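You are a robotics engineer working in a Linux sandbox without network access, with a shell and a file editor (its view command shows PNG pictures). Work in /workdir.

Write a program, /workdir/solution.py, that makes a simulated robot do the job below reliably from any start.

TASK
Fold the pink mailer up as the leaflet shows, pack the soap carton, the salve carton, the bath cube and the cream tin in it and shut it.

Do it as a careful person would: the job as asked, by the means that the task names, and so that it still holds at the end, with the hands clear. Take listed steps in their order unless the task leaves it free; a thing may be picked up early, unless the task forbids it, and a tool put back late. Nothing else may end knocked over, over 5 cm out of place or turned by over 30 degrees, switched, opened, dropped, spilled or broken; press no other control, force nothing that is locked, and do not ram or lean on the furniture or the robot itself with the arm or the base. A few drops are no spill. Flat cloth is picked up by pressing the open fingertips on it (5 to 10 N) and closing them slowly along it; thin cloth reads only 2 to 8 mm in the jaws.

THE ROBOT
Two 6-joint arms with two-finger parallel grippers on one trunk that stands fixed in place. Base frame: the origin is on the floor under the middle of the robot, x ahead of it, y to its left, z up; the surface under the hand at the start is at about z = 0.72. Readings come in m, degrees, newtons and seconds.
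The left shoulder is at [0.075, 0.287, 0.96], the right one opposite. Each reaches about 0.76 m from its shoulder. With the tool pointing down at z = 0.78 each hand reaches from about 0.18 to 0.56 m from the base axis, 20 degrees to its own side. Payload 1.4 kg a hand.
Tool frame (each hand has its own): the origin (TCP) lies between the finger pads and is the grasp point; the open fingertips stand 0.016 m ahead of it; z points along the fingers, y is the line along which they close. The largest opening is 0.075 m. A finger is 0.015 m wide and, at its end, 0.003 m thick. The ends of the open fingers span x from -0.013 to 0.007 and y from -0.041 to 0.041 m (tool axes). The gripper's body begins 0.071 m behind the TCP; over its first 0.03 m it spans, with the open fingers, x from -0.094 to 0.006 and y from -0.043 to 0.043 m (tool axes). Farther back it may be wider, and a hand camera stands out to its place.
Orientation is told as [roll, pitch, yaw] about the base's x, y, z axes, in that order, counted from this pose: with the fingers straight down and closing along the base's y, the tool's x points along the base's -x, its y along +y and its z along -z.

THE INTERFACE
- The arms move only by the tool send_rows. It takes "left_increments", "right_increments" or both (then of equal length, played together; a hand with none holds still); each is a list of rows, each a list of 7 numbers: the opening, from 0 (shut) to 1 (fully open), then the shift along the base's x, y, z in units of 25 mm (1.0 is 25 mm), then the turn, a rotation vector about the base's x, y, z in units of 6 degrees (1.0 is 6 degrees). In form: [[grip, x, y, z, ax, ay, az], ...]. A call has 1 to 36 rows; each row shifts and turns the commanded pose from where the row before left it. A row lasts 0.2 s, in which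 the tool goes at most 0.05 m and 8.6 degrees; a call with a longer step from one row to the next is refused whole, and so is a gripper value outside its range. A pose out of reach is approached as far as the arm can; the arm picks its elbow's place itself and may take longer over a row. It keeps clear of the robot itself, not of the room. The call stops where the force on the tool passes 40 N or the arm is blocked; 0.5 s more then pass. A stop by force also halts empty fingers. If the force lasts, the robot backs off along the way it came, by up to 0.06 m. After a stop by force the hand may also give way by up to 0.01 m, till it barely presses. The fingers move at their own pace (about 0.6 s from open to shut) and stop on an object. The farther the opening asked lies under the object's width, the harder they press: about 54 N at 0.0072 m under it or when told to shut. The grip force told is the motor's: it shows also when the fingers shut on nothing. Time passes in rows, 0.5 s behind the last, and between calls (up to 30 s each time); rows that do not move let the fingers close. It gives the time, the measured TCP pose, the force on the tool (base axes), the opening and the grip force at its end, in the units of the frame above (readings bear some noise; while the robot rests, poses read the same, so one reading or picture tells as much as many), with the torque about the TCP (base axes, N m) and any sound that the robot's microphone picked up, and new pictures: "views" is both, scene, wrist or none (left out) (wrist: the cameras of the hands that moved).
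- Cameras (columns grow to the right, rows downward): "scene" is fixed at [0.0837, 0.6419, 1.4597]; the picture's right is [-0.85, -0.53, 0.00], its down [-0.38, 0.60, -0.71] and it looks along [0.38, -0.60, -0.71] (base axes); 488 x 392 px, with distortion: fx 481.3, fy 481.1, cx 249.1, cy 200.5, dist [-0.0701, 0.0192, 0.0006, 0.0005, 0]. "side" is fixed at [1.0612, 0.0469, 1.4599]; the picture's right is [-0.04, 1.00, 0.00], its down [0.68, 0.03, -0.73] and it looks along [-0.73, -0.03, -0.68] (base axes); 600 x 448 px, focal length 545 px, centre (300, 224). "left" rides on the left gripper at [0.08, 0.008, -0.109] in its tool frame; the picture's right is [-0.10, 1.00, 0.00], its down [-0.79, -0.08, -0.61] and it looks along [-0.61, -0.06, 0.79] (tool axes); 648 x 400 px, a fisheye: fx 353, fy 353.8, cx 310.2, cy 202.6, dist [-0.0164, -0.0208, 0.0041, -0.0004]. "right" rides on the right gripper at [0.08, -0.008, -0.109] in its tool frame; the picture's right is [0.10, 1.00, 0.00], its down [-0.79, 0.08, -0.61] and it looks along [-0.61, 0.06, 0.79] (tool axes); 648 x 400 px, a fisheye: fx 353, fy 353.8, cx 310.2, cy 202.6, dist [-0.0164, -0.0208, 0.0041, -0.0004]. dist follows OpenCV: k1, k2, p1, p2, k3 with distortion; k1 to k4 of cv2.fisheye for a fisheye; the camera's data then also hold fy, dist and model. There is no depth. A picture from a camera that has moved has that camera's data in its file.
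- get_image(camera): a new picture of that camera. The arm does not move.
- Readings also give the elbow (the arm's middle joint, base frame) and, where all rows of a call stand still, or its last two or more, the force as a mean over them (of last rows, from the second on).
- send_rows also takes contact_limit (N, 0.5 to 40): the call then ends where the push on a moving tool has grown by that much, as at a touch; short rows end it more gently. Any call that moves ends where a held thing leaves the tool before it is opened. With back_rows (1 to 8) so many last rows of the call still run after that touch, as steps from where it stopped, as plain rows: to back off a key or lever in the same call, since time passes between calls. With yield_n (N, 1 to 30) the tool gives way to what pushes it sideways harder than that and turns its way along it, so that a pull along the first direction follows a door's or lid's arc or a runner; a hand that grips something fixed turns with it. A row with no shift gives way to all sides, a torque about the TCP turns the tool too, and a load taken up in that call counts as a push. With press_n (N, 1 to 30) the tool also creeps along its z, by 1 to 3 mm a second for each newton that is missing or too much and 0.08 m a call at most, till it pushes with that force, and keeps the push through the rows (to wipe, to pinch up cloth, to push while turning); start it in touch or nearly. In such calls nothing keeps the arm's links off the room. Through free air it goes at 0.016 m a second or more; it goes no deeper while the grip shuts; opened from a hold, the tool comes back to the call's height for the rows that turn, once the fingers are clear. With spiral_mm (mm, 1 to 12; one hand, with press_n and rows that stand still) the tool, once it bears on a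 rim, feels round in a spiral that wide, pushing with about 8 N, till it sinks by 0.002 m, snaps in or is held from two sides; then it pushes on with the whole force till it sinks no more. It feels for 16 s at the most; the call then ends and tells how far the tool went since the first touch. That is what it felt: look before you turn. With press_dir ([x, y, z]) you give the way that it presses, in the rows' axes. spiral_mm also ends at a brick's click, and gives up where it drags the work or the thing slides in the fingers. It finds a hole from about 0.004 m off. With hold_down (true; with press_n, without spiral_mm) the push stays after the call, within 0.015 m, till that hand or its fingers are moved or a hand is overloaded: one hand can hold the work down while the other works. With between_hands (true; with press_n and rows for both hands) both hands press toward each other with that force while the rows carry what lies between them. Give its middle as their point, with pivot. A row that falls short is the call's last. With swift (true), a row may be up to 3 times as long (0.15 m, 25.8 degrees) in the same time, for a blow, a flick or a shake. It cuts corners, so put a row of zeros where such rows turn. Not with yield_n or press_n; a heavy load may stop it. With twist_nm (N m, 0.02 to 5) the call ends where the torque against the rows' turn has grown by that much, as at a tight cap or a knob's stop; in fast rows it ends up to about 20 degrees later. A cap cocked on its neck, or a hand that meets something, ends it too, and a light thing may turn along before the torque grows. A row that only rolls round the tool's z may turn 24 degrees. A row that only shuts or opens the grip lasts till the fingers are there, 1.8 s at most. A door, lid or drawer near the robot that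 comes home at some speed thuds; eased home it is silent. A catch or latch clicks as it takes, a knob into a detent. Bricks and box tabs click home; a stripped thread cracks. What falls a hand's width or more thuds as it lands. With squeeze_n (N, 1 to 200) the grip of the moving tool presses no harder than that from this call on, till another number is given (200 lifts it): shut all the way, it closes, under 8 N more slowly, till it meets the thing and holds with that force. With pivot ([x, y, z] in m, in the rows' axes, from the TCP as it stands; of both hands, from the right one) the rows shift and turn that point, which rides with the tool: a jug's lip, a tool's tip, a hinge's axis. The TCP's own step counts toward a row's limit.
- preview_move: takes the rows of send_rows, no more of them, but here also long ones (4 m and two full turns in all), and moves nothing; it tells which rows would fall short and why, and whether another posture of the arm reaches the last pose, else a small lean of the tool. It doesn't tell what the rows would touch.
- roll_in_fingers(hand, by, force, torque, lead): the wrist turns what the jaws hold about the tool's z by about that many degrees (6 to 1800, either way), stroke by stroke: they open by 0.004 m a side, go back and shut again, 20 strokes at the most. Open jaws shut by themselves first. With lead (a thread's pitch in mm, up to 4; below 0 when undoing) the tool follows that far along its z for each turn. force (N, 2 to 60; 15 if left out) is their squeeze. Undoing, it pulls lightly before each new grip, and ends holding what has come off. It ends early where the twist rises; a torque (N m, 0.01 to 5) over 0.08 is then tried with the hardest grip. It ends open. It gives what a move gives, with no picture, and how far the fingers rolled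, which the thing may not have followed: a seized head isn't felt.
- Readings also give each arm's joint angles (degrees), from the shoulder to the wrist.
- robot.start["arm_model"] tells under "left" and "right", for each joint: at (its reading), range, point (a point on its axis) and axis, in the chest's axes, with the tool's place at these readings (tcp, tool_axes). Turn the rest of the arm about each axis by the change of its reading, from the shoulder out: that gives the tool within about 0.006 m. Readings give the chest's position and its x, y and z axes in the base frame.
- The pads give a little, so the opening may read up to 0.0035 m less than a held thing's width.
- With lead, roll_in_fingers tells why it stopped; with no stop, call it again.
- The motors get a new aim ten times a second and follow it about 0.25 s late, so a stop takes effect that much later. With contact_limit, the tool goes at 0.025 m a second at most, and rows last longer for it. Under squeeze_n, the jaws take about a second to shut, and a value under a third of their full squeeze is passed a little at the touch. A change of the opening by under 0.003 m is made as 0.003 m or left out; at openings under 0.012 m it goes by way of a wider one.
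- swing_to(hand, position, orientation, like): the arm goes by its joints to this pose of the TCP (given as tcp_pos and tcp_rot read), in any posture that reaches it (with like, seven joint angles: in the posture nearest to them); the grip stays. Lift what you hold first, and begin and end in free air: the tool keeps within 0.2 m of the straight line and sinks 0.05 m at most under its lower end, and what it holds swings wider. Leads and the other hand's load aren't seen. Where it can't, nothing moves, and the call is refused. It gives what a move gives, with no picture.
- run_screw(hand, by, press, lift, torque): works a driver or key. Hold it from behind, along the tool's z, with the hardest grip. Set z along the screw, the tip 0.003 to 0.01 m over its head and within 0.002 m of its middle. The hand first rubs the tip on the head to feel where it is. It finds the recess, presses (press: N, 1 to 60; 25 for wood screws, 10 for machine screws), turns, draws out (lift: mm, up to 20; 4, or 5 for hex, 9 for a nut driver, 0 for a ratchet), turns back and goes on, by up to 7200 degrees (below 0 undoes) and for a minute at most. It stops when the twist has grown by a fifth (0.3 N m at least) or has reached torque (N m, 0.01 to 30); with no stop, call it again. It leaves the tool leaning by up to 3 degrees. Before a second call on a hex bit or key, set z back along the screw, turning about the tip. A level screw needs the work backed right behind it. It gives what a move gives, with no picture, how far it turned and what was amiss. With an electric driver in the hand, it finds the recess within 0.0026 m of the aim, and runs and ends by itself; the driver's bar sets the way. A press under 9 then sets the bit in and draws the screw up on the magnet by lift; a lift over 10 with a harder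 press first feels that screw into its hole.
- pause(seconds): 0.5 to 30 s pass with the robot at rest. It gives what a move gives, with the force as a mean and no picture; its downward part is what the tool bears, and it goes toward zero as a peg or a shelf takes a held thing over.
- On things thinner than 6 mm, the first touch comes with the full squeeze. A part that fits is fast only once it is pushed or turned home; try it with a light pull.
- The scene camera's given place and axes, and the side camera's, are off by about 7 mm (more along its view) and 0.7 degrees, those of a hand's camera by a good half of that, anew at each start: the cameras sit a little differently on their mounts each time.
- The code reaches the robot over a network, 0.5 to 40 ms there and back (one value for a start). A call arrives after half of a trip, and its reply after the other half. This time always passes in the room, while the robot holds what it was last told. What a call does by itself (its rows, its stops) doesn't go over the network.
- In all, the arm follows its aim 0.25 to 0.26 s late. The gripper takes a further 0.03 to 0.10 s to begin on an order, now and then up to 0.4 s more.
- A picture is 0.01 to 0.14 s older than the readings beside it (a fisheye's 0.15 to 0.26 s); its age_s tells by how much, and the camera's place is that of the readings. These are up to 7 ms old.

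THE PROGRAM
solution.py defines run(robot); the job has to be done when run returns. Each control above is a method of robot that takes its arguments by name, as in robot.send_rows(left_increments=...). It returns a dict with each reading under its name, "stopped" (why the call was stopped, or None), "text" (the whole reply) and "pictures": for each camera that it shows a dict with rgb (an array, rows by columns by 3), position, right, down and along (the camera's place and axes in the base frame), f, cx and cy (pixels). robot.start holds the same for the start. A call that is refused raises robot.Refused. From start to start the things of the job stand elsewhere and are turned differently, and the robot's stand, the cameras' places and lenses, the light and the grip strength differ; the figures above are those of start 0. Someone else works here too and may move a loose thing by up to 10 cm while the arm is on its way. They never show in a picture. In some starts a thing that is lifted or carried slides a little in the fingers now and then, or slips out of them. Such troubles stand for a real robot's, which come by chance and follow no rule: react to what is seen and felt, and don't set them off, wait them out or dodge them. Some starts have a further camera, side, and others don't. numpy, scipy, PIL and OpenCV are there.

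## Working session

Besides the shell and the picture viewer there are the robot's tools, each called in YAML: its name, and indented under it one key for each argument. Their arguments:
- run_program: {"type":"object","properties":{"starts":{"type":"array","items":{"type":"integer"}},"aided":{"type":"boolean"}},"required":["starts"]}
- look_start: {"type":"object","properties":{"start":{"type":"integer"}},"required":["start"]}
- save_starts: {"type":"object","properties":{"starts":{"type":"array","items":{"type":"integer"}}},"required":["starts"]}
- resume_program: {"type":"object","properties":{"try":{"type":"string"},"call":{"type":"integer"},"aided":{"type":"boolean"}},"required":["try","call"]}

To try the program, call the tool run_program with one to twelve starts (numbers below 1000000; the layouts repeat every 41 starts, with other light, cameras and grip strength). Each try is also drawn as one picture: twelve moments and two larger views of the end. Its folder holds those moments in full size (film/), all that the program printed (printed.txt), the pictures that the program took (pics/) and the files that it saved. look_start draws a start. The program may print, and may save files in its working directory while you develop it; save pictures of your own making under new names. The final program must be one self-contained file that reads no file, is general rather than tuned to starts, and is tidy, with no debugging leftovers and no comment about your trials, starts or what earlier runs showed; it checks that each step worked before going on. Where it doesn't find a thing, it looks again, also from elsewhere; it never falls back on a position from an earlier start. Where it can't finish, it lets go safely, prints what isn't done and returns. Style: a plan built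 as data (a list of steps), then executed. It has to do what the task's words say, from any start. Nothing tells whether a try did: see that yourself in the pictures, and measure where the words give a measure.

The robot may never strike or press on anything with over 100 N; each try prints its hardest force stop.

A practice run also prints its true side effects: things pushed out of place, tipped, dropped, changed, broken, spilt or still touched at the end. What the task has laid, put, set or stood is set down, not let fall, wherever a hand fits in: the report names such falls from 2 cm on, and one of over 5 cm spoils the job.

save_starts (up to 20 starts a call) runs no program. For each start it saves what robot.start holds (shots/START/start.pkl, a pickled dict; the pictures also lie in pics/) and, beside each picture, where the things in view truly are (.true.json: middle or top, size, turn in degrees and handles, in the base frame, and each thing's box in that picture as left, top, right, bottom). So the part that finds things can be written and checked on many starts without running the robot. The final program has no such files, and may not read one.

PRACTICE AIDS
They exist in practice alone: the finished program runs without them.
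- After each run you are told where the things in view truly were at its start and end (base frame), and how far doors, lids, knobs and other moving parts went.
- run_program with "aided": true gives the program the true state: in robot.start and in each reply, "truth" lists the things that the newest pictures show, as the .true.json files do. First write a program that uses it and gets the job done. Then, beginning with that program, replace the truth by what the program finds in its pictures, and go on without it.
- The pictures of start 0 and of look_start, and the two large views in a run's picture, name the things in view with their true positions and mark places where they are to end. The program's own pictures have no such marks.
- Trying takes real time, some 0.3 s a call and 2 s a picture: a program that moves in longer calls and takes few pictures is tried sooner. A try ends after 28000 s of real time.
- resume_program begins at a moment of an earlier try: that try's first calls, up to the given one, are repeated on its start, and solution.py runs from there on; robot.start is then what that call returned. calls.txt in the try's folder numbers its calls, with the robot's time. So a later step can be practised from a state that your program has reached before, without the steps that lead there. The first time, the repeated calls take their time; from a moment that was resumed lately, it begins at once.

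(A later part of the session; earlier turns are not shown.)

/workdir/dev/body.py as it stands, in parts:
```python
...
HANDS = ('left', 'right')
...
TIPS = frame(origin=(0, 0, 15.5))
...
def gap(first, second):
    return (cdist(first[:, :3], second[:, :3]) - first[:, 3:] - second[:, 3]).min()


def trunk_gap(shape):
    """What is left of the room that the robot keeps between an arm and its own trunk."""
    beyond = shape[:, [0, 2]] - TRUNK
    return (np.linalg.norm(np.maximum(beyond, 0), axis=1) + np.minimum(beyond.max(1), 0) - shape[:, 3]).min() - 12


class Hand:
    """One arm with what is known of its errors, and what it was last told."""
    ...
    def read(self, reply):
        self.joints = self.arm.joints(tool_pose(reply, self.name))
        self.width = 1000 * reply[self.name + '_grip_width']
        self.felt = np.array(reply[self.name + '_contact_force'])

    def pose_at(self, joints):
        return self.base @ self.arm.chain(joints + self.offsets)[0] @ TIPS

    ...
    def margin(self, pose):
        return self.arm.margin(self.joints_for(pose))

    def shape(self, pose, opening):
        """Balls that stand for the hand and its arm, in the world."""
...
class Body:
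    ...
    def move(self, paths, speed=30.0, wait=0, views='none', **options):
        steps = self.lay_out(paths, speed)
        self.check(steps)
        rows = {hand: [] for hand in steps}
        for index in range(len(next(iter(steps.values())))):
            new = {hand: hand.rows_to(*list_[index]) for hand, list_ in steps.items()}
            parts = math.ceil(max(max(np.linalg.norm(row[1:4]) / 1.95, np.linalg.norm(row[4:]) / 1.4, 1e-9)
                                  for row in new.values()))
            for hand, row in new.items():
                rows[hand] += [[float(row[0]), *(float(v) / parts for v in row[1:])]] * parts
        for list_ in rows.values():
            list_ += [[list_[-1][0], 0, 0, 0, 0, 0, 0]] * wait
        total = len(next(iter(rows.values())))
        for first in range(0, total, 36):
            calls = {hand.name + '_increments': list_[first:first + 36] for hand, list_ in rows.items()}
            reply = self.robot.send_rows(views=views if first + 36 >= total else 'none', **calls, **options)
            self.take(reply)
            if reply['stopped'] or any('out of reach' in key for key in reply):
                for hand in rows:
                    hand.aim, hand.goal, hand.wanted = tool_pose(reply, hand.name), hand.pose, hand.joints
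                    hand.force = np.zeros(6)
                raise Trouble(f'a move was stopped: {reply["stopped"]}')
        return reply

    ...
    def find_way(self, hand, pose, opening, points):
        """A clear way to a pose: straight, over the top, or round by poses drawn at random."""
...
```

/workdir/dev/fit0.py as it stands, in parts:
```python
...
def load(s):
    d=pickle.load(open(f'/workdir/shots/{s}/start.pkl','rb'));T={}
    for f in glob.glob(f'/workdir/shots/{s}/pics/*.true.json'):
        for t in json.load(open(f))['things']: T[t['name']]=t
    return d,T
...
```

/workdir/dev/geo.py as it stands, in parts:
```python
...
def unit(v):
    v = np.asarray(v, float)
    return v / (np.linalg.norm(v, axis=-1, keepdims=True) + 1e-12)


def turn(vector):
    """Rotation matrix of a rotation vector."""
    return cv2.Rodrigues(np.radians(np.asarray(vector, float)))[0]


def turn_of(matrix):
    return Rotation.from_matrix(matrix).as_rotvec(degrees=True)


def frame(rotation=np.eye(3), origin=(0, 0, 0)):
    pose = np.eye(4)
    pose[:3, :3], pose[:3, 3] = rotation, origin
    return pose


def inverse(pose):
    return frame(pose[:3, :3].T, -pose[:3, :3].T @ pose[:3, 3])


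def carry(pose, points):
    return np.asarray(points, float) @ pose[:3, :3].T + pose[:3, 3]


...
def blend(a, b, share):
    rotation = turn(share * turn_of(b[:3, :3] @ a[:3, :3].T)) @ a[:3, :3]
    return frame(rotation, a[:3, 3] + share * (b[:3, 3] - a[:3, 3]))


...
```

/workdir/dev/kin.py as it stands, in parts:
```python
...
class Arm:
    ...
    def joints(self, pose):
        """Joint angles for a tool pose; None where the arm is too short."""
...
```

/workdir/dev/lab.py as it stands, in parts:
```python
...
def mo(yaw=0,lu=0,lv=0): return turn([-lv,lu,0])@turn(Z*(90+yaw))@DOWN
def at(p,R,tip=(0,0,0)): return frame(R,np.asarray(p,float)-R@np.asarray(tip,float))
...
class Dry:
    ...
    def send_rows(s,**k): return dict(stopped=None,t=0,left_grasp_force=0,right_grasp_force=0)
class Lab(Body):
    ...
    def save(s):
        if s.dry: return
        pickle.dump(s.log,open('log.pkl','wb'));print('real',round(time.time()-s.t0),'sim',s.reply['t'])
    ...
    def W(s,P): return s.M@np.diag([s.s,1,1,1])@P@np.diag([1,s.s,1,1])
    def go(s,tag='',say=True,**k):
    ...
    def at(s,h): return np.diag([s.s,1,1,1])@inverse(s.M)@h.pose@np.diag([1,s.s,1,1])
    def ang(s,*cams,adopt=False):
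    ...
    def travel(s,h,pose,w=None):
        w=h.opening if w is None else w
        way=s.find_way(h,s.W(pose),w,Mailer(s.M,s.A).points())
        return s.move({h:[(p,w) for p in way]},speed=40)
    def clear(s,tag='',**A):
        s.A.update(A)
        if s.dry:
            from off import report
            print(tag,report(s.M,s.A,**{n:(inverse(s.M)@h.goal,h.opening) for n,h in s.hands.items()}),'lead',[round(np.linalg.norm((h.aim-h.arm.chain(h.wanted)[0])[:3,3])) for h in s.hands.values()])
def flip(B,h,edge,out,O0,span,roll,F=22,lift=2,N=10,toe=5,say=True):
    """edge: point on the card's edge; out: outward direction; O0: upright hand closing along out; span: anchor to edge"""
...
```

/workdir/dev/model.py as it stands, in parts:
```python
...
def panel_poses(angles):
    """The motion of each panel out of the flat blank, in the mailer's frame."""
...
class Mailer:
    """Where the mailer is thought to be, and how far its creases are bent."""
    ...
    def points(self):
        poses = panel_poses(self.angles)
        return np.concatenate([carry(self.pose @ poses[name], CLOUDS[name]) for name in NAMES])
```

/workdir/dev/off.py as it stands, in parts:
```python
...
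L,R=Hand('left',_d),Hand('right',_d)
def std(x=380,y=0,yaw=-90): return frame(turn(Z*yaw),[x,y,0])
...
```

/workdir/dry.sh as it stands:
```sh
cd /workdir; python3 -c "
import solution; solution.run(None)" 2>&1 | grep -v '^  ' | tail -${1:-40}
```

```bash
cd /workdir; cat > solution.py <<'E'
import sys; sys.path.insert(0,'/workdir/dev')
from lab import *
SG=24
def E(phi,om,l=24,r=42,w=0,sg=SG,rel=0): return panel_poses({'back':phi,'back earR':om})['back earR']@at([95+l,54+r,0 if w else 1.35],turn(Y*-rel)@turn(Z*sg)@mo(0,90,0),(0,-w/2,0))
def run(robot):
    B=Lab(robot);B.s=-1
    HO=mo(0,-25,0)
    B.travel(B.oth,at([-30,0,30],HO),0)
    B.go('hold',oth=[at([-30,0,3],HO),(None,None,[0,0,-10])],speed=8)
    flip(B,B.own,[145,76,0],X,mo(0),60,22)
    B.clear('flipped',**({'back earL':17} if B.dry else {}))
    w=36;tip=(0,-w/2,0);O=turn(Z*10)@mo(0,52,0)
    B.travel(B.own,at([160,88,14],O,tip),w);B.clear()
    B.go('in',own=[at([150,87,5.5],O,tip),at([135,85,5.5],O,tip)],speed=6);B.ang('left');B.clear()
    for om,rel,sg in ((30,15,12),(45,10,16),(62,4,SG)):
        B.go('up',own=[E(0,om,38,36,w,sg,rel)],speed=6,say=False);B.clear(om,**({'back earL':om} if B.dry else {}))
    B.ang('left')
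    B.go('deep',own=[E(0,62,w=w)],speed=6);B.ang('left')
    B.go('shut',own=[(E(0,62,w=w*.75),w*.75),(E(0,62,w=w*.5),w*.5),(E(0,62,w=w*.25),w*.25),(E(0,62),0)],wait=3);B.ang('left','side')
    B.go(oth=[(None,None,[0,0,0]),at([-50,0,40],HO),at([-170,-20,90],HO)],say=False);B.clear()
    for phi,om,F in ((15,55,1),(30,48,1),(60,35,0),(90,15,-1),(110,-8,-3),(125,-18,-4),(140,-25,-5)):
        B.go(f'crank {phi}',own=[(E(phi,om),None,[0,0,F])],speed=6,say=phi in (30,90,140));B.clear(phi,**({'back earL':om,'back':phi} if B.dry else {}))
        if phi in (30,90,125,140): B.ang('side')
    B.save()
E
./dry.sh
```

```text
Traceback (most recent call last):
body.Trouble: the left hand cannot reach [447.  87.  42.]
flipped l m36 z73 bar61  | r m65 z22 bar61 bottom:-1 | hands 56 lead [5, 40]
 l m36 z23 bar61  | r m65 z22 bar61 bottom:-1 | hands 143 lead [3, 40]
 l m36 z15 bar61 back earL:1 | r m65 z22 bar61 bottom:-1 | hands 124 lead [5, 40]
30 l m42 z27 bar61 back earL:-1 | r m65 z22 bar61 bottom:-1 | hands 110 lead [5, 40]
45 l m29 z36 bar61 back earL:-1 | r m65 z22 bar61 bottom:-1 | hands 100 lead [5, 40]
TROUBLE the left hand cannot reach [447.  87.  42.]
```

```bash
cd /workdir/dev; cat > /tmp/t.py <<'E'
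from off import *
def E(phi,om,l=24,r=42,sg=28): return panel_poses({'back':phi,'back earR':om})['back earR']@at([95+l,54+r,1.35],turn(Z*sg)@mo(0,90,0))
def q(M,phi,om,sg):
    T=M@E(phi,om,sg=sg);m=R.margin(T)
    if m<0: return m
    s=R.shape(T,2);return min(m,(s[:,2]-s[:,3])[40:].min(),trunk_gap(s))
sg=30
for x in (300,360):
 for y in (-80,-40,0,40):
  for yaw in (-120,-105,-90):
    M=std(x,y,yaw);o=[]
    for phi,oms in ((0,range(45,80,5)),(60,range(10,70,10)),(90,range(-20,50,10)),(115,range(-30,0,5)),(140,range(-35,-5,5))):
        v=[q(M,phi,om,sg) for om in oms];i=int(np.argmax(v));o.append(f'{phi}:{oms[i]}({v[i]:.0f})')
    print(x,y,yaw,*o)
E
python3 - < /tmp/t.py
```

```text
300 -80 -120 0:75(19) 60:10(18) 90:-20(19) 115:-30(11) 140:-35(-8)
300 -80 -105 0:75(19) 60:20(34) 90:0(19) 115:-15(13) 140:-20(-1)
300 -80 -90 0:70(6) 60:30(39) 90:10(19) 115:-5(2) 140:-10(-10)
300 -40 -120 0:75(19) 60:10(18) 90:-20(19) 115:-30(8) 140:-35(-5)
300 -40 -105 0:75(19) 60:20(32) 90:-10(19) 115:-20(18) 140:-35(2)
300 -40 -90 0:65(6) 60:30(41) 90:0(19) 115:-5(21) 140:-10(7)
300 0 -120 0:75(19) 60:10(15) 90:-20(17) 115:-30(8) 140:-30(-2)
300 0 -105 0:75(19) 60:20(30) 90:-20(19) 115:-30(24) 140:-35(2)
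300 0 -90 0:65(5) 60:30(43) 90:-10(19) 115:-10(27) 140:-20(14)
300 40 -120 0:75(19) 60:10(15) 90:-20(16) 115:-30(11) 140:-20(-4)
300 40 -105 0:75(19) 60:20(30) 90:-20(19) 115:-30(27) 140:-35(2)
300 40 -90 0:65(2) 60:30(45) 90:-10(19) 115:-15(32) 140:-25(18)
360 -80 -120 0:75(19) 60:20(28) 90:-20(19) 115:-30(21) 140:-35(6)
360 -80 -105 0:70(7) 60:30(42) 90:-10(19) 115:-10(25) 140:-20(11)
360 -80 -90 0:45(-90) 60:50(48) 90:10(19) 115:-5(5) 140:-10(-5)
360 -40 -120 0:75(19) 60:10(26) 90:-20(19) 115:-30(22) 140:-35(8)
360 -40 -105 0:70(9) 60:30(40) 90:-10(19) 115:-15(27) 140:-25(14)
360 -40 -90 0:45(-90) 60:40(49) 90:0(19) 115:-5(20) 140:-10(7)
360 0 -120 0:75(19) 60:10(26) 90:-20(19) 115:-30(22) 140:-35(11)
360 0 -105 0:70(10) 60:30(40) 90:-20(19) 115:-20(31) 140:-30(18)
360 0 -90 0:45(-90) 60:40(52) 90:-10(19) 115:-5(26) 140:-15(14)
360 40 -120 0:75(19) 60:10(26) 90:-20(19) 115:-30(24) 140:-35(17)
360 40 -105 0:70(9) 60:20(42) 90:-20(19) 115:-25(37) 140:-35(25)
360 40 -90 0:45(-90) 60:40(55) 90:-10(19) 115:-10(32) 140:-20(19)
```

```bash
cd /workdir; cat >> dev/lab.py <<'E'
def natural(h,p,lean=None):
    d=(np.asarray(p,float)-h.arm.points[0])[:2];lean=np.clip((np.linalg.norm(d)-400)/4,0,30) if lean is None else lean
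    return frame(turn(Z*math.degrees(math.atan2(d[1],d[0])))@turn(-Y*lean)@DOWN,p)
def drag2(B,x,y,yaw,u=130,v=0,F=7,say=True):
    goal=frame(turn(Z*yaw),[x,y,0]);pts={B.right:[u,v,3],B.left:[-u,v,3]};paths={}
    for h,p in pts.items():
        a=carry(B.M,p);way=B.find_way(h,natural(h,a+Z*30),0,Mailer(B.M,B.A).points());B.move({h:[(q,0) for q in way]},speed=40)
    for h,p in pts.items():
        P=[carry(blend(B.M,goal,s),p) for s in np.linspace(0,1,7)];f=np.r_[0,0,-F,0,0,0]
        g=lambda a,b:f+np.r_[unit(b-a)*.29*(F+.9)*min(1,np.linalg.norm(b-a)/1),0,0,0]
        paths[h]=[natural(h,P[0]),(None,None,f),(None,None,g(P[0],P[1]))]+[(natural(h,b),None,g(a,b)) for a,b in zip(P,P[1:])]+[(None,None,f),(None,None,f*0),natural(h,P[-1]+Z*30)]
    B.move(paths,speed=9);B.M=goal
    if say: B.ang('side',adopt=True)
E
python3 - <<'E'
s=open('/workdir/solution.py').read()
s=s.replace("SG=24","SG=28").replace("    HO=mo(0,-25,0)\n","    HO=mo(0,-25,0)\n    drag2(B,355,-20,-72)\n").replace("62","66").replace("(60,35,0),(90,15,-1),(110,-8,-3),(125,-18,-4),(140,-25,-5)","(60,28,0),(90,0,-1),(110,-15,-3),(125,-24,-4),(140,-30,-5)")
open('/workdir/solution.py','w').write(s)
E
./dry.sh
```

```text
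flipped l m44 z73 bar61  | r m58 z22 bar61 bottom:-1 | hands 56 lead [4, 37]
 l m37 z23 bar61  | r m58 z22 bar61 bottom:-1 | hands 143 lead [2, 37]
 l m38 z15 bar61 back earL:1 | r m58 z22 bar61 bottom:-1 | hands 124 lead [4, 37]
30 l m42 z27 bar61 back earL:-1 | r m58 z22 bar61 bottom:-1 | hands 110 lead [5, 37]
45 l m50 z36 bar61 back earL:-1 | r m58 z22 bar61 bottom:-1 | hands 100 lead [5, 37]
66 l m21 z40 bar61 back earL:-1 | r m58 z22 bar61 bottom:-1 | hands 76 lead [5, 37]
 l m25 z11 bar61 back earL:-1 | r m35 z109 bar61  | hands 226 lead [5, 6]
15 l m53 z37 bar61 back earL:-1 | r m35 z109 bar61  | hands 234 lead [8, 6]
30 l m55 z52 bar61 back earL:-1 | r m35 z109 bar61  | hands 229 lead [7, 6]
60 l m34 z49 bar61 back earL:-1 wingL:5 | r m35 z109 bar61  | hands 238 lead [4, 6]
90 l m27 z13 bar61 back earL:-1 wingL:-1 | r m35 z109 bar61  | hands 275 lead [11, 6]
110 l m25 z30 bar61 back earL:-1 wingL:3 | r m35 z109 bar61  | hands 255 lead [14, 6]
125 l m22 z41 bar61 back earL:-1 wingL:4 | r m35 z109 bar61  | hands 244 lead [21, 6]
140 l m16 z33 bar46 back earL:-1 wingL:5 | r m35 z109 bar61  | hands 236 lead [41, 6]
```

run_program:
  starts: [37]
  aided: true

```text
start 37: the program crashed; ended at 33 s after 14 calls; force stops 0; side effects: parcel is still touched; parcel back is still touched; picture: runs/047_start37/film.png
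truly, at the start (base frame, m): pink mailer middle [0.366, -0.018, 0.721], turned -85.0 degrees; soap carton middle [0.311, 0.261, 0.73], turned -88.0 degrees; pink mailer inside top [0.37, -0.017, 0.723], turned -85.0 degrees; salve carton middle [0.319, -0.34, 0.73], turned -75.0 degrees; bath cube middle [0.396, 0.298, 0.731], turned -88.0 degrees; cream tin middle [0.391, -0.326, 0.729], turned -92.0 degrees; pink mailer left outer wall middle [0.354, 0.109, 0.721], turned to -0.0 degrees (shut 90.0, open 0.0); pink mailer left wall top middle [0.351, 0.141, 0.721], turned to 0.0 degrees (shut 90.0, open 0.0); pink mailer left front ear middle [0.274, 0.092, 0.721], turned to -0.0 degrees (shut 90.0, open 0.0); pink mailer right inner wall middle [0.384, -0.209, 0.721], turned to 0.0 degrees (shut 90.0, open 0.0); pink mailer right wall top middle [0.381, -0.177, 0.721], turned to 0.0 degrees (shut 90.0, open 0.0); pink mailer left inner wall middle [0.348, 0.173, 0.721], turned to 0.0 degrees (shut 90.0, open 0.0); pink mailer right front ear middle [0.296, -0.144, 0.721], turned to -0.0 degrees (shut 90.0, open 0.0); pink mailer right outer wall middle [0.378, -0.145, 0.721], turned to -0.0 degrees (shut 90.0, open 0.0); pink mailer left back ear middle [0.436, 0.108, 0.721], turned to 0.0 degrees (shut 90.0, open 0.0); pink mailer front wall middle [0.284, -0.026, 0.721], turned to 0.0 degrees (shut 90.0, open 0.0)
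truly, at the end (base frame, m): pink mailer middle [0.359, -0.018, 0.721], turned -77.0 degrees; soap carton middle [0.311, 0.261, 0.73], turned -88.0 degrees; pink mailer inside top [0.363, -0.017, 0.723], turned -77.0 degrees; salve carton middle [0.319, -0.34, 0.73], turned -75.0 degrees; bath cube middle [0.396, 0.298, 0.731], turned -88.0 degrees; cream tin middle [0.391, -0.326, 0.729], turned -92.0 degrees; pink mailer left back ear middle [0.412, 0.116, 0.725], turned to 9.0 degrees (shut 90.0, open 0.0); pink mailer left outer wall middle [0.33, 0.106, 0.722], turned to 0.0 degrees (shut 90.0, open 0.0); pink mailer left wall top middle [0.323, 0.138, 0.722], turned to 0.1 degrees (shut 90.0, open 0.0); pink mailer right outer wall middle [0.388, -0.142, 0.722], turned to 0.0 degrees (shut 90.0, open 0.0); pink mailer front wall middle [0.278, -0.037, 0.722], turned to 0.0 degrees (shut 90.0, open 0.0); pink mailer back wall middle [0.44, 0.001, 0.721], turned to -0.0 degrees (shut 90.0, open 0.0); pink mailer left lid wing middle [0.495, 0.125, 0.722], turned to 0.0 degrees (shut 90.0, open 0.0); pink mailer left inner wall middle [0.316, 0.169, 0.722], turned to -0.0 degrees (shut 90.0, open 0.0); pink mailer right front ear middle [0.306, -0.152, 0.722], turned to 0.0 degrees (shut 90.0, open 0.0); pink mailer right back ear middle [0.465, -0.115, 0.722], turned to 0.0 degrees (shut 90.0, open 0.0)
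truly, parts that move: pink mailer left outer wall turns from 90 (shut) to 0 (open) degrees: -0 at the start, -0 to -0 on the way, 0 at the end; pink mailer left wall top turns from 90 (shut) to 0 (open) degrees: 0 at the start, 0 to 0.1 on the way, 0.1 at the end; pink mailer left front ear turns from 90 (shut) to 0 (open) degrees: -0 at the start, -0 to -0 on the way, 0 at the end; pink mailer right inner wall turns from 90 (shut) to 0 (open) degrees: 0 at the start, 0 to 0 on the way, -0 at the end; pink mailer right wall top turns from 90 (shut) to 0 (open) degrees: 0 at the start, 0 to 0.1 on the way, 0.1 at the end; pink mailer left inner wall turns from 90 (shut) to 0 (open) degrees: 0 at the start, 0 to 0 on the way, -0 at the end; pink mailer right front ear turns from 90 (shut) to 0 (open) degrees: -0 at the start, -0 to -0 on the way, 0 at the end; pink mailer right outer wall turns from 90 (shut) to 0 (open) degrees: -0 at the start, -0 to -0 on the way, 0 at the end
    4 at [-0.7  4.4] -5 z0.722 t0 {}
6 hold r [-31.2  -1.7   2.4] off [-1.2 -1.7 -0.6] w 0.0
8 set [79.6 74.3  0.1] [152.8  74.2  -2.6] w 73.2 0.1 9 shut [85.5 74.1 -0.1] [146.   74.1  -2.7] w 60.6 2.0 10 load [88.1 72.4 -3.3] [148.5  72.4  -5.2] w 60.5 1.0 11 grip [88.4 71.6 -3.5] [148.   71.6  -5.3] w 59.7 10.2 12 top [84.1 74.  -1.1] [137.4  74.1  20.3] w 57.5 7.4     13 at [0. 0.] 0 z0.721 t0 {'back earL': 29.5}
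TROUBLE a move was stopped: None
real 61 sim 32.7
Traceback (most recent call last):
  File "solution.py", line 11, in run
    flip(B,B.own,[145,76,0],X,mo(0),60,22)
    ~~~~^^^^^^^^^^^^^^^^^^^^^^^^^^^^^^^^^^
  File "/workdir/dev/lab.py", line 103, in flip
    go([(None,min(75,span+14)),(at(p+4*out,O,I(span)),None,[0,0,0]),at(p+4*out+[0,0,45],O0,I(span))],squeeze_n=200)
    ~~^^^^^^^^^^^^^^^^^^^^^^^^^^^^^^^^^^^^^^^^^^^^^^^^^^^^^^^^^^^^^^^^^^^^^^^^^^^^^^^^^^^^^^^^^^^^^^^^^^^^^^^^^^^^^
  File "/workdir/dev/lab.py", line 90, in <lambda>
    go=lambda path,**k:B.go(**{key:path},say=False,**k)
                       ~~~~^^^^^^^^^^^^^^^^^^^^^^^^^^^^
  File "/workdir/dev/lab.py", line 60, in go
    try: r=s.move(paths,**k)
           ~~~~~~^^^^^^^^^^^
  File "/workdir/dev/body.py", line 195, in move
    raise Trouble(f'a move was stopped: {reply["stopped"]}')
body.Trouble: a move was stopped: None
```

```bash
cd /workdir; python3 - <<'E'
import pickle,sys
sys.path.insert(0,'dev')
L=pickle.load(open('runs/047_start37/log.pkl','rb'));r=L[-1]
print(r['text'][:900]);print([k for k in r])
E
```

```text
t: 32.7
left_tcp_pos: [0.3988, 0.1114, 0.7541]
left_tcp_rot: [23.1, 3.4, 13.4]
left_contact_force: [-0.5, 1.0, 3.3]
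left_wrist_torque: [-0.11, -0.04, 0.01]
left_grip_width: 0.0736
left_grasp_force: 0.1
left_joint angles: [30.6, 65.7, 0.0, 60.0, 73.0, 104.1, 45.7]
left_elbow: [0.2839, 0.1671, 1.0693]
left hand out of reach, approached as far as the arm can: row 1 (row 1: the arm can't take that pose from this posture; short by 0.0 m and 3.0 degrees)
right_tcp_pos: [0.3694, -0.0587, 0.7367]
right_tcp_rot: [24.6, 3.2, 13.7]
right_contact_force: [0.0, -0.4, 13.0]
right_wrist_torque: [0.03, -0.06, 0.0]
right_grip_width: 0.0
right_grasp_force: 36.7
right_joint angles: [26.3, 51.5, 0.0, 93.3, 32.6, 65.3, 13.9]
right_elbow: [0.263, -0.2001, 1.1239]
left joints allow a turn about the tool's z of: [50.0, -70.0]
chest position: [-0.0002, -0.0, 0.9599]
chest axes: [[1.0, 0.0, 0.0002], [0.0, 1.0, 0.0
['stopped', 'text', 't', 'left_tcp_pos', 'left_tcp_rot', 'left_contact_force', 'left_wrist_torque', 'left_grip_width', 'left_grasp_force', 'left_joint angles', 'left_elbow', 'left hand out of reach, approached as far as the arm can', 'right_tcp_pos', 'right_tcp_rot', 'right_contact_force', 'right_wrist_torque', 'right_grip_width', 'right_grasp_force', 'right_joint angles', 'right_elbow', "left joints allow a turn about the tool's z of", 'chest position', 'chest axes', 'truth', 'pictures', 'hands', 'M', 'A']
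```

View /workdir/runs/047_start37/film.png

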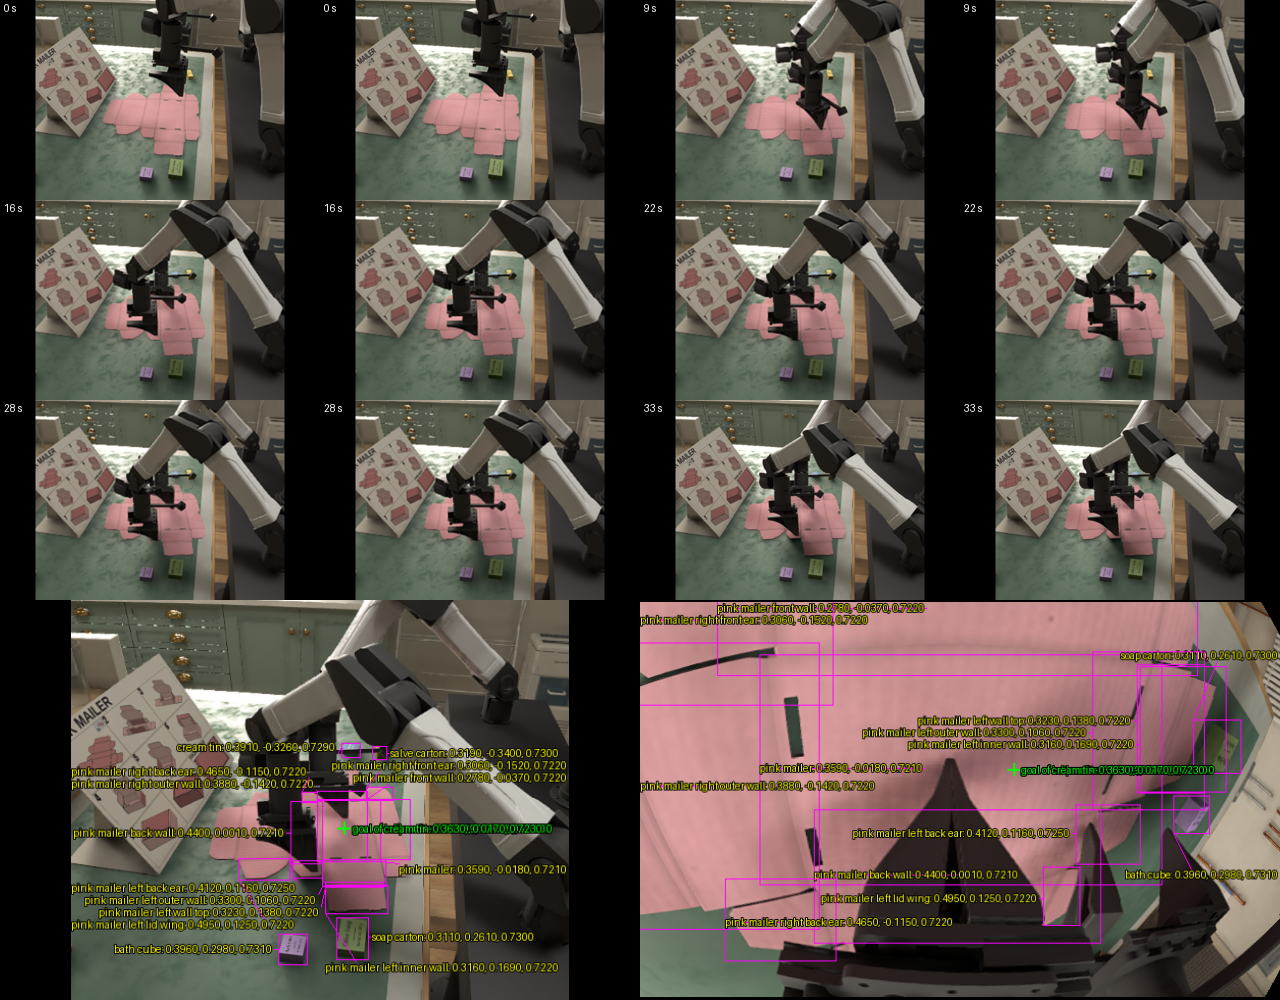

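```bash
cd /workdir/dev; cat > /tmp/t.py <<'E'
from off import *
Lg=pickle.load(open('/workdir/runs/047_start37/log.pkl','rb'))
for i in (11,12,14):
    H=Lg[i]['hands'];l,r=H['left'],H['right']
    am=lambda h:h.pose_at(h.arm.joints(h.aim))
    print(i,'real',gap(l.shape(l.pose,l.width),r.shape(r.pose,0)),'aim',gap(l.shape(am(l),l.opening),r.shape(am(r),0)),'mixed',gap(l.shape(am(l),l.opening),r.shape(r.pose,0)),l.arm.joints(l.aim),l.arm.margin(l.arm.joints(l.aim)),am(l)[:3,3],[k for k in Lg[i] if 'reach' in k])
print(l.arm.limits,l.arm.zero)
print(open('/workdir/runs/047_start37/calls.txt').read()[-700:])
E
python3 - < /tmp/t.py
```

```text
11 real 60.558838972340645 aim 99.8522362446088 mixed 79.44142702113541 [23.  58.  95.2 34.8 94.1 36.4] 53.219783761980295 [366.6 157.4 -63.2] []
12 real 32.24607343965497 aim 46.16022919230346 mixed 28.861625834221925 [ 30.9  72.1  62.   61.9 105.3  48.4] 26.135741586730475 [405.5 113.5 -48.4] []
14 real 32.33002026871029 aim 79.91087463862648 mixed 59.48762922043608 [23.2 43.9 88.4 47.4 87.9 36.5] 40.61576020504354 [407.8 115.2  51.8] ['left hand out of reach, approached as far as the arm can']
[[-148.  173.]
 [ -88.  118.]
 [   2.  175.]
 [ -88.   88.]
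 [   2.  178.]
 [-118.  118.]] [  0.   -0.   13.8 -13.8  90.    0. ]
1 2.3 s send_rows
2 4.3 s send_rows
3 9.0 s send_rows
4 9.0 s get_image
5 10.8 s send_rows
6 12.8 s send_rows
7 16.2 s send_rows
8 18.6 s send_rows
9 20.2 s send_rows
10 21.9 s send_rows
11 28.3 s send_rows
12 31.1 s send_rows
13 31.1 s get_image
14 32.7 s send_rows
```

```bash
cd /workdir; cp solution.py /tmp/crank.py; cat > solution.py <<'E'
import sys; sys.path.insert(0,'/workdir/dev')
from lab import *
def run(robot):
    hs={n:Hand(n,robot.start) for n in HANDS};l,r=hs.values();rng=np.random.default_rng(1);out=[]
    while len(out)<260:
        c=np.array([rng.uniform(320,420),rng.uniform(-60,60),rng.uniform(20,80)])
        P={};W={}
        for n,h in hs.items():
            R_=turn([rng.uniform(-20,40)*h.side,rng.uniform(-40,10),0])@turn(Z*rng.uniform(-100,100))@DOWN
            P[n]=frame(R_,c+[rng.uniform(-60,60),-h.side*rng.uniform(20,110),rng.uniform(-15,30)]);W[n]=rng.choice([0,36,74])
        if min(h.margin(P[n]) for n,h in hs.items())<8: continue
        S={n:h.shape(P[n],W[n]) for n,h in hs.items()}
        if min(trunk_gap(s) for s in S.values())<15: continue
        g=gap(*S.values())
        if not -5<g<60: continue
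        rows={}
        for n,h in hs.items():
            way=[h.aim]+[inverse(h.base)@frame(origin=[0,-h.side*d,0])@P[n]@inverse(TIPS) for d in (60,0)]
            rows[n+'_increments']=[[float(W[n]/75),*map(float,(b-a)[:3,3]/25),*map(float,turn_of(b[:3,:3]@a[:3,:3].T)/6)] for a,b in zip(way,way[1:])]
        try: t=robot.preview_move(**rows)['text']
        except robot.Refused as e: t='REF '+str(e)
        out.append((g,P,W,t))
    pickle.dump(out,open('pairs.pkl','wb'))
    import collections,re
    print(collections.Counter(re.sub(r'[-\d.]+','#',o[3])[:200] for o in out).most_common(5))
E
```

```text
(no output)
```

run_program:
  starts: [37]
  aided: true

```text
start 37: the program ran to its end; ended at 10 s after 260 calls; force stops 0; side effects: none; picture: runs/048_start37/film.png
truly, at the start (base frame, m): pink mailer middle [0.366, -0.018, 0.721], turned -85.0 degrees; soap carton middle [0.311, 0.261, 0.73], turned -88.0 degrees; pink mailer inside top [0.37, -0.017, 0.723], turned -85.0 degrees; salve carton middle [0.319, -0.34, 0.73], turned -75.0 degrees; bath cube middle [0.396, 0.298, 0.731], turned -88.0 degrees; cream tin middle [0.391, -0.326, 0.729], turned -92.0 degrees; pink mailer left outer wall middle [0.354, 0.109, 0.721], turned to -0.0 degrees (shut 90.0, open 0.0); pink mailer left wall top middle [0.351, 0.141, 0.721], turned to 0.0 degrees (shut 90.0, open 0.0); pink mailer left front ear middle [0.274, 0.092, 0.721], turned to -0.0 degrees (shut 90.0, open 0.0); pink mailer right inner wall middle [0.384, -0.209, 0.721], turned to 0.0 degrees (shut 90.0, open 0.0); pink mailer right wall top middle [0.381, -0.177, 0.721], turned to 0.0 degrees (shut 90.0, open 0.0); pink mailer left inner wall middle [0.348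, 0.173, 0.721], turned to 0.0 degrees (shut 90.0, open 0.0); pink mailer right front ear middle [0.296, -0.144, 0.721], turned to -0.0 degrees (shut 90.0, open 0.0); pink mailer right outer wall middle [0.378, -0.145, 0.721], turned to -0.0 degrees (shut 90.0, open 0.0); pink mailer left back ear middle [0.436, 0.108, 0.721], turned to 0.0 degrees (shut 90.0, open 0.0); pink mailer front wall middle [0.284, -0.026, 0.721], turned to 0.0 degrees (shut 90.0, open 0.0)
truly, at the end (base frame, m): pink mailer middle [0.366, -0.018, 0.721], turned -85.0 degrees; soap carton middle [0.311, 0.261, 0.73], turned -88.0 degrees; pink mailer inside top [0.37, -0.017, 0.723], turned -85.0 degrees; salve carton middle [0.319, -0.34, 0.73], turned -75.0 degrees; bath cube middle [0.396, 0.298, 0.731], turned -88.0 degrees; cream tin middle [0.391, -0.326, 0.729], turned -92.0 degrees; pink mailer left outer wall middle [0.354, 0.109, 0.721], turned to -0.0 degrees (shut 90.0, open 0.0); pink mailer left wall top middle [0.351, 0.141, 0.721], turned to 0.0 degrees (shut 90.0, open 0.0); pink mailer left front ear middle [0.274, 0.092, 0.721], turned to -0.0 degrees (shut 90.0, open 0.0); pink mailer right inner wall middle [0.384, -0.209, 0.721], turned to 0.0 degrees (shut 90.0, open 0.0); pink mailer right wall top middle [0.381, -0.177, 0.721], turned to 0.0 degrees (shut 90.0, open 0.0); pink mailer left inner wall middle [0.348, 0.173, 0.721], turned to 0.0 degrees (shut 90.0, open 0.0); pink mailer right front ear middle [0.296, -0.144, 0.721], turned to -0.0 degrees (shut 90.0, open 0.0); pink mailer right outer wall middle [0.378, -0.145, 0.721], turned to -0.0 degrees (shut 90.0, open 0.0); pink mailer left back ear middle [0.436, 0.108, 0.721], turned to 0.0 degrees (shut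 90.0, open 0.0); pink mailer front wall middle [0.284, -0.026, 0.721], turned to 0.0 degrees (shut 90.0, open 0.0)
truly, parts that move: pink mailer left outer wall turns from 90 (shut) to 0 (open) degrees: -0 at the start, -0 to -0 on the way, -0 at the end; pink mailer left wall top turns from 90 (shut) to 0 (open) degrees: 0 at the start, 0 to 0 on the way, 0 at the end; pink mailer left front ear turns from 90 (shut) to 0 (open) degrees: -0 at the start, -0 to -0 on the way, -0 at the end; pink mailer right inner wall turns from 90 (shut) to 0 (open) degrees: 0 at the start, 0 to 0 on the way, 0 at the end; pink mailer right wall top turns from 90 (shut) to 0 (open) degrees: 0 at the start, 0 to 0 on the way, 0 at the end; pink mailer left inner wall turns from 90 (shut) to 0 (open) degrees: 0 at the start, 0 to 0 on the way, 0 at the end; pink mailer right front ear turns from 90 (shut) to 0 (open) degrees: -0 at the start, -0 to -0 on the way, -0 at the end; pink mailer right outer wall turns from 90 (shut) to 0 (open) degrees: -0 at the start, -0 to -0 on the way, -0 at the end
[('every row is in reach', 253), ('left hand would fall short: row # (row #: the arm would meet the other arm; short by # m and # degrees; another posture of the arm reaches the last pose)', 5), ('left hand would fall short: row # (row #: the arm would meet the other arm; short by # m and # degrees; another posture of the arm reaches the last pose)\nright hand would fall short: row # (row #: the', 1), ('right hand would fall short: row # (row #: the arm would meet the other arm; short by # m and # degrees; another posture of the arm reaches the last pose)', 1)]
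```

```bash
cd /workdir; python3 - <<'E'
import pickle,sys
sys.path.insert(0,'dev')
o=pickle.load(open('runs/048_start37/pairs.pkl','rb'))
print(sorted(round(x[0]) for x in o if 'every' not in x[3]), sorted(round(x[0]) for x in o)[:25])
L=pickle.load(open('runs/047_start37/log.pkl','rb'));r=L[-1]
print(r['text'][880:1100])
E
cat > solution.py <<'E'
import sys; sys.path.insert(0,'/workdir/dev')
from lab import *
def run(robot):
    B=Lab(robot,resume=('047_start37',13));B.s=-1
    for row in ([.69,0,0,0,0,0,0],[1,0,0,0,0,0,0],[1,0,0,.5,0,0,0],[1,0,0,1.5,0,0,0],[1,0,0,3,0,0,0],[1,-1,0,0,0,0,0],[1,0,1,0,0,0,0],[1,0,0,0,0,0,1],[1,0,0,0,1,0,0],[1,0,0,0,-1,0,0],[1,0,0,0,0,1,0],[1,0,0,0,0,-1,0]):
        print(row,robot.preview_move(left_increments=[row])['text'][:150])
    r=robot.send_rows(left_increments=[[1,0,0,0,0,0,0]],squeeze_n=200);print([r[k] for k in r if 'reach' in k],r['left_tcp_pos'],r['left_tcp_rot'])
E
```

```text
[-4, -4, -3, -2, -2, -1, 0] [-5, -4, -4, -4, -3, -2, -2, -2, -2, -2, -1, 0, 0, 0, 0, 0, 1, 1, 1, 1, 2, 2, 2, 2, 3]
002], [0.0, 1.0, 0.0], [-0.0002, 0.0, 1.0]]
```

resume_program:
  try: "047_start37"
  call: 13
  aided: true

```text
start 37: the program ran to its end; ended at 33 s after 13 calls; force stops 0; side effects: parcel is still touched; parcel back is still touched; picture: runs/049_start37/film.png
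truly, at the start (base frame, m): pink mailer middle [0.366, -0.018, 0.721], turned -85.0 degrees; soap carton middle [0.311, 0.261, 0.73], turned -88.0 degrees; pink mailer inside top [0.37, -0.017, 0.723], turned -85.0 degrees; salve carton middle [0.319, -0.34, 0.73], turned -75.0 degrees; bath cube middle [0.396, 0.298, 0.731], turned -88.0 degrees; cream tin middle [0.391, -0.326, 0.729], turned -92.0 degrees; pink mailer left outer wall middle [0.354, 0.109, 0.721], turned to -0.0 degrees (shut 90.0, open 0.0); pink mailer left wall top middle [0.351, 0.141, 0.721], turned to 0.0 degrees (shut 90.0, open 0.0); pink mailer left front ear middle [0.274, 0.092, 0.721], turned to -0.0 degrees (shut 90.0, open 0.0); pink mailer right inner wall middle [0.384, -0.209, 0.721], turned to 0.0 degrees (shut 90.0, open 0.0); pink mailer right wall top middle [0.381, -0.177, 0.721], turned to 0.0 degrees (shut 90.0, open 0.0); pink mailer left inner wall middle [0.348, 0.173, 0.721], turned to 0.0 degrees (shut 90.0, open 0.0); pink mailer right front ear middle [0.296, -0.144, 0.721], turned to -0.0 degrees (shut 90.0, open 0.0); pink mailer right outer wall middle [0.378, -0.145, 0.721], turned to -0.0 degrees (shut 90.0, open 0.0); pink mailer left back ear middle [0.436, 0.108, 0.721], turned to 0.0 degrees (shut 90.0, open 0.0); pink mailer front wall middle [0.284, -0.026, 0.721], turned to 0.0 degrees (shut 90.0, open 0.0)
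truly, at the end (base frame, m): pink mailer middle [0.359, -0.018, 0.721], turned -77.0 degrees; soap carton middle [0.311, 0.261, 0.73], turned -88.0 degrees; pink mailer inside top [0.363, -0.017, 0.723], turned -77.0 degrees; salve carton middle [0.319, -0.34, 0.73], turned -75.0 degrees; bath cube middle [0.396, 0.298, 0.731], turned -88.0 degrees; cream tin middle [0.391, -0.326, 0.729], turned -92.0 degrees; pink mailer left back ear middle [0.412, 0.116, 0.725], turned to 9.5 degrees (shut 90.0, open 0.0); pink mailer left outer wall middle [0.33, 0.106, 0.722], turned to 0.0 degrees (shut 90.0, open 0.0); pink mailer left wall top middle [0.323, 0.138, 0.722], turned to 0.1 degrees (shut 90.0, open 0.0); pink mailer right outer wall middle [0.388, -0.142, 0.722], turned to 0.0 degrees (shut 90.0, open 0.0); pink mailer front wall middle [0.278, -0.037, 0.722], turned to 0.0 degrees (shut 90.0, open 0.0); pink mailer back wall middle [0.44, 0.001, 0.721], turned to -0.0 degrees (shut 90.0, open 0.0); pink mailer left lid wing middle [0.495, 0.125, 0.722], turned to 0.0 degrees (shut 90.0, open 0.0); pink mailer left inner wall middle [0.316, 0.169, 0.722], turned to -0.0 degrees (shut 90.0, open 0.0); pink mailer right front ear middle [0.306, -0.152, 0.722], turned to 0.0 degrees (shut 90.0, open 0.0); pink mailer right back ear middle [0.465, -0.115, 0.722], turned to 0.0 degrees (shut 90.0, open 0.0)
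truly, parts that move: pink mailer left outer wall turns from 90 (shut) to 0 (open) degrees: -0 at the start, -0 to -0 on the way, 0 at the end; pink mailer left wall top turns from 90 (shut) to 0 (open) degrees: 0 at the start, 0 to 0.1 on the way, 0.1 at the end; pink mailer left front ear turns from 90 (shut) to 0 (open) degrees: -0 at the start, -0 to -0 on the way, 0 at the end; pink mailer right inner wall turns from 90 (shut) to 0 (open) degrees: 0 at the start, 0 to 0 on the way, -0 at the end; pink mailer right wall top turns from 90 (shut) to 0 (open) degrees: 0 at the start, 0 to 0.1 on the way, 0.1 at the end; pink mailer left inner wall turns from 90 (shut) to 0 (open) degrees: 0 at the start, 0 to 0 on the way, -0 at the end; pink mailer right front ear turns from 90 (shut) to 0 (open) degrees: -0 at the start, -0 to -0 on the way, 0 at the end; pink mailer right outer wall turns from 90 (shut) to 0 (open) degrees: -0 at the start, -0 to -0 on the way, 0 at the end
[0.69, 0, 0, 0, 0, 0, 0] every row is in reach
[1, 0, 0, 0, 0, 0, 0] every row is in reach
[1, 0, 0, 0.5, 0, 0, 0] every row is in reach
[1, 0, 0, 1.5, 0, 0, 0] every row is in reach
[1, 0, 0, 3, 0, 0, 0] every row is in reach
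[1, -1, 0, 0, 0, 0, 0] every row is in reach
[1, 0, 1, 0, 0, 0, 0] every row is in reach
[1, 0, 0, 0, 0, 0, 1] every row is in reach
[1, 0, 0, 0, 1, 0, 0] every row is in reach
[1, 0, 0, 0, -1, 0, 0] every row is in reach
[1, 0, 0, 0, 0, 1, 0] every row is in reach
[1, 0, 0, 0, 0, -1, 0] every row is in reach
["row 1 (row 1: the arm can't take that pose from this posture; short by 0.0 m and 3.0 degrees)"] [0.4015, 0.1096, 0.7544] [22.6, 3.2, 13.6]
```

```bash
cd /workdir; python3 - <<'E'
s=open('/workdir/dev/lab.py').read()
s=s.replace("go([(None,min(75,span+14)),(at(p+4*out,O,I(span)),None,[0,0,0])","go([(None,min(75,span+14),load(F*.8,0,O)),(at(p+4*out,O,I(span)),None,[0,0,0])")
open('/workdir/dev/lab.py','w').write(s)
s=open('/tmp/crank.py').read()
s=s.replace("B=Lab(robot);","B=Lab(robot,resume=('047_start37',6));").replace("    drag2(B,355,-20,-72)\n","").replace("    B.travel(B.oth,at([-30,0,30],HO),0)\n","").replace("    B.go('hold',oth=[at([-30,0,3],HO),(None,None,[0,0,-10])],speed=8)\n","    B.go('hold',oth=[(None,None,[0,0,0]),at([-60,0,15],HO),at([-60,0,3],HO),(None,None,[0,0,-10])],speed=12)\n").replace("mo(0),60,22)","mo(0),64,29)")
open('/workdir/solution.py','w').write(s)
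E
./dry.sh 5
```

```text
60 l m41 z49 bar61 back earL:-1 wingL:5 | r m40 z109 bar61  | hands 238 lead [4, 6]
90 l m34 z13 bar61 back earL:-1 wingL:-1 | r m40 z109 bar61  | hands 275 lead [12, 6]
110 l m33 z30 bar61 back earL:-1 wingL:3 | r m40 z109 bar61  | hands 255 lead [14, 6]
125 l m29 z41 bar61 back earL:-1 wingL:4 | r m40 z109 bar61  | hands 244 lead [20, 6]
140 l m22 z33 bar61 back earL:-1 wingL:5 | r m40 z109 bar61  | hands 236 lead [39, 6]
```

resume_program:
  try: "047_start37"
  call: 6
  aided: true

```text
start 37: the program ran to its end; ended at 66 s after 33 calls; force stops 0; side effects: parcel left back ear is still touched; picture: runs/050_start37/film.png
truly, at the start (base frame, m): pink mailer middle [0.366, -0.018, 0.721], turned -85.0 degrees; soap carton middle [0.311, 0.261, 0.73], turned -88.0 degrees; pink mailer inside top [0.37, -0.017, 0.723], turned -85.0 degrees; salve carton middle [0.319, -0.34, 0.73], turned -75.0 degrees; bath cube middle [0.396, 0.298, 0.731], turned -88.0 degrees; cream tin middle [0.391, -0.326, 0.729], turned -92.0 degrees; pink mailer left outer wall middle [0.354, 0.109, 0.721], turned to -0.0 degrees (shut 90.0, open 0.0); pink mailer left wall top middle [0.351, 0.141, 0.721], turned to 0.0 degrees (shut 90.0, open 0.0); pink mailer left front ear middle [0.274, 0.092, 0.721], turned to -0.0 degrees (shut 90.0, open 0.0); pink mailer right inner wall middle [0.384, -0.209, 0.721], turned to 0.0 degrees (shut 90.0, open 0.0); pink mailer right wall top middle [0.381, -0.177, 0.721], turned to 0.0 degrees (shut 90.0, open 0.0); pink mailer left inner wall middle [0.348, 0.173, 0.721], turned to 0.0 degrees (shut 90.0, open 0.0); pink mailer right front ear middle [0.296, -0.144, 0.721], turned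 to -0.0 degrees (shut 90.0, open 0.0); pink mailer right outer wall middle [0.378, -0.145, 0.721], turned to -0.0 degrees (shut 90.0, open 0.0); pink mailer left back ear middle [0.436, 0.108, 0.721], turned to 0.0 degrees (shut 90.0, open 0.0); pink mailer front wall middle [0.284, -0.026, 0.721], turned to 0.0 degrees (shut 90.0, open 0.0)
truly, at the end (base frame, m): pink mailer middle [0.352, -0.021, 0.721], turned -77.0 degrees; soap carton middle [0.311, 0.261, 0.73], turned -88.0 degrees; pink mailer inside top [0.356, -0.02, 0.723], turned -77.0 degrees; salve carton middle [0.319, -0.34, 0.73], turned -75.0 degrees; bath cube middle [0.396, 0.298, 0.731], turned -88.0 degrees; cream tin middle [0.391, -0.326, 0.729], turned -92.0 degrees; pink mailer left back ear middle [0.367, 0.101, 0.748], turned to -28.7 degrees (shut 90.0, open 0.0); pink mailer left outer wall middle [0.324, 0.103, 0.722], turned to 0.7 degrees (shut 90.0, open 0.0); pink mailer left wall top middle [0.317, 0.135, 0.722], turned to 0.1 degrees (shut 90.0, open 0.0); pink mailer left lid wing middle [0.3, 0.078, 0.795], turned to 0.0 degrees (shut 90.0, open 0.0); pink mailer right lid wing middle [0.348, -0.133, 0.795], turned to 0.0 degrees (shut 90.0, open 0.0); pink mailer left inner wall middle [0.31, 0.166, 0.723], turned to -0.0 degrees (shut 90.0, open 0.0); pink mailer right inner wall middle [0.395, -0.208, 0.722], turned to 0.0 degrees (shut 90.0, open 0.0); pink mailer right wall top middle [0.388, -0.177, 0.722], turned to 0.1 degrees (shut 90.0, open 0.0); pink mailer right back ear middle [0.412, -0.129, 0.741], turned to -3.2 degrees (shut 90.0, open 0.0); pink mailer right outer wall middle [0.38, -0.146, 0.721], turned to -0.0 degrees (shut 90.0, open 0.0)
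truly, parts that move: pink mailer left outer wall turns from 90 (shut) to 0 (open) degrees: -0 at the start, -0 to 0.7 on the way, 0.7 at the end; pink mailer left wall top turns from 90 (shut) to 0 (open) degrees: 0 at the start, 0 to 0.1 on the way, 0.1 at the end; pink mailer left front ear turns from 90 (shut) to 0 (open) degrees: -0 at the start, -0 to -0 on the way, 0 at the end; pink mailer right inner wall turns from 90 (shut) to 0 (open) degrees: 0 at the start, 0 to 0 on the way, 0 at the end; pink mailer right wall top turns from 90 (shut) to 0 (open) degrees: 0 at the start, 0 to 0.1 on the way, 0.1 at the end; pink mailer left inner wall turns from 90 (shut) to 0 (open) degrees: 0 at the start, 0 to 0 on the way, -0 at the end; pink mailer right front ear turns from 90 (shut) to 0 (open) degrees: -0 at the start, -0 to -0 on the way, 0 at the end; pink mailer right outer wall turns from 90 (shut) to 0 (open) degrees: -0 at the start, -0 to 0.4 on the way, -0 at the end
7 hold r [-61.6  -1.5   2.2] off [-1.6 -1.5 -0.8] w 0.0
9 set [77.3 75.   0.2] [152.2  75.   -2.3] w 75.0 0.1 10 shut [82.  75.2  0.2] [146.3  75.1  -2.4] w 64.4 1.6 11 load [85.1 73.  -3.6] [149.5  73.   -5.3] w 64.4 1.9 12 grip [85.4 73.2 -3.6] [148.1  73.1  -5.4] w 62.7 11.8 13 top [81.4 75.3 -0.9] [131.8  75.2  27. ] w 57.6 6.0     14 at [0. 0.] 0 z0.721 t0 {'back earL': 38.9}
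17 in l [124.3  81.9  19.9] off [ 0.2 -1.2  0.2] w 35.6
    18 at [0. 0.] 0 z0.721 t0 {'back earL': 15.1}
    22 at [0. 0.] 0 z0.721 t0 {'back earL': 59.4}
23 deep l [92.7 93.5 29.8] off [ 3.2 -2.5 -0.3] w 35.7
    24 at [0. 0.] 0 z0.721 t0 {}
25 shut l [103.9  94.2  23.7] off [-0.9 -1.8  0.4] w 2.1
    27 at [0. 0.] 0 z0.721 t0 {'back earL': 66.3}
30 crank 30 l [110.1  74.4  44. ] off [-0.9 -7.   6.2] w 2.1
    31 at [ 1.3 -3.4] 1 z0.726 t5 {'back earL': 47.5, 'back': 22.9}
33 crank 90 l [118.8  50.2  42.5] off [-0.2 -3.8 -0.8] w 2.1
    34 at [ 1.7 -1.4] 1 z0.722 t1 {'back earL': -0.7}
    37 at [ 1.  -4.3] 2 z0.722 t0 {'back earL': -25.5}
38 crank 140 l [115.5  23.   35.6] off [-0.3 -6.6 -2. ] w 2.1
    39 at [ 1.3 -7.5] 0 z0.721 t0 {'back earL': -28.7, 'back earR': -3.1}
real 141 sim 65.7
```

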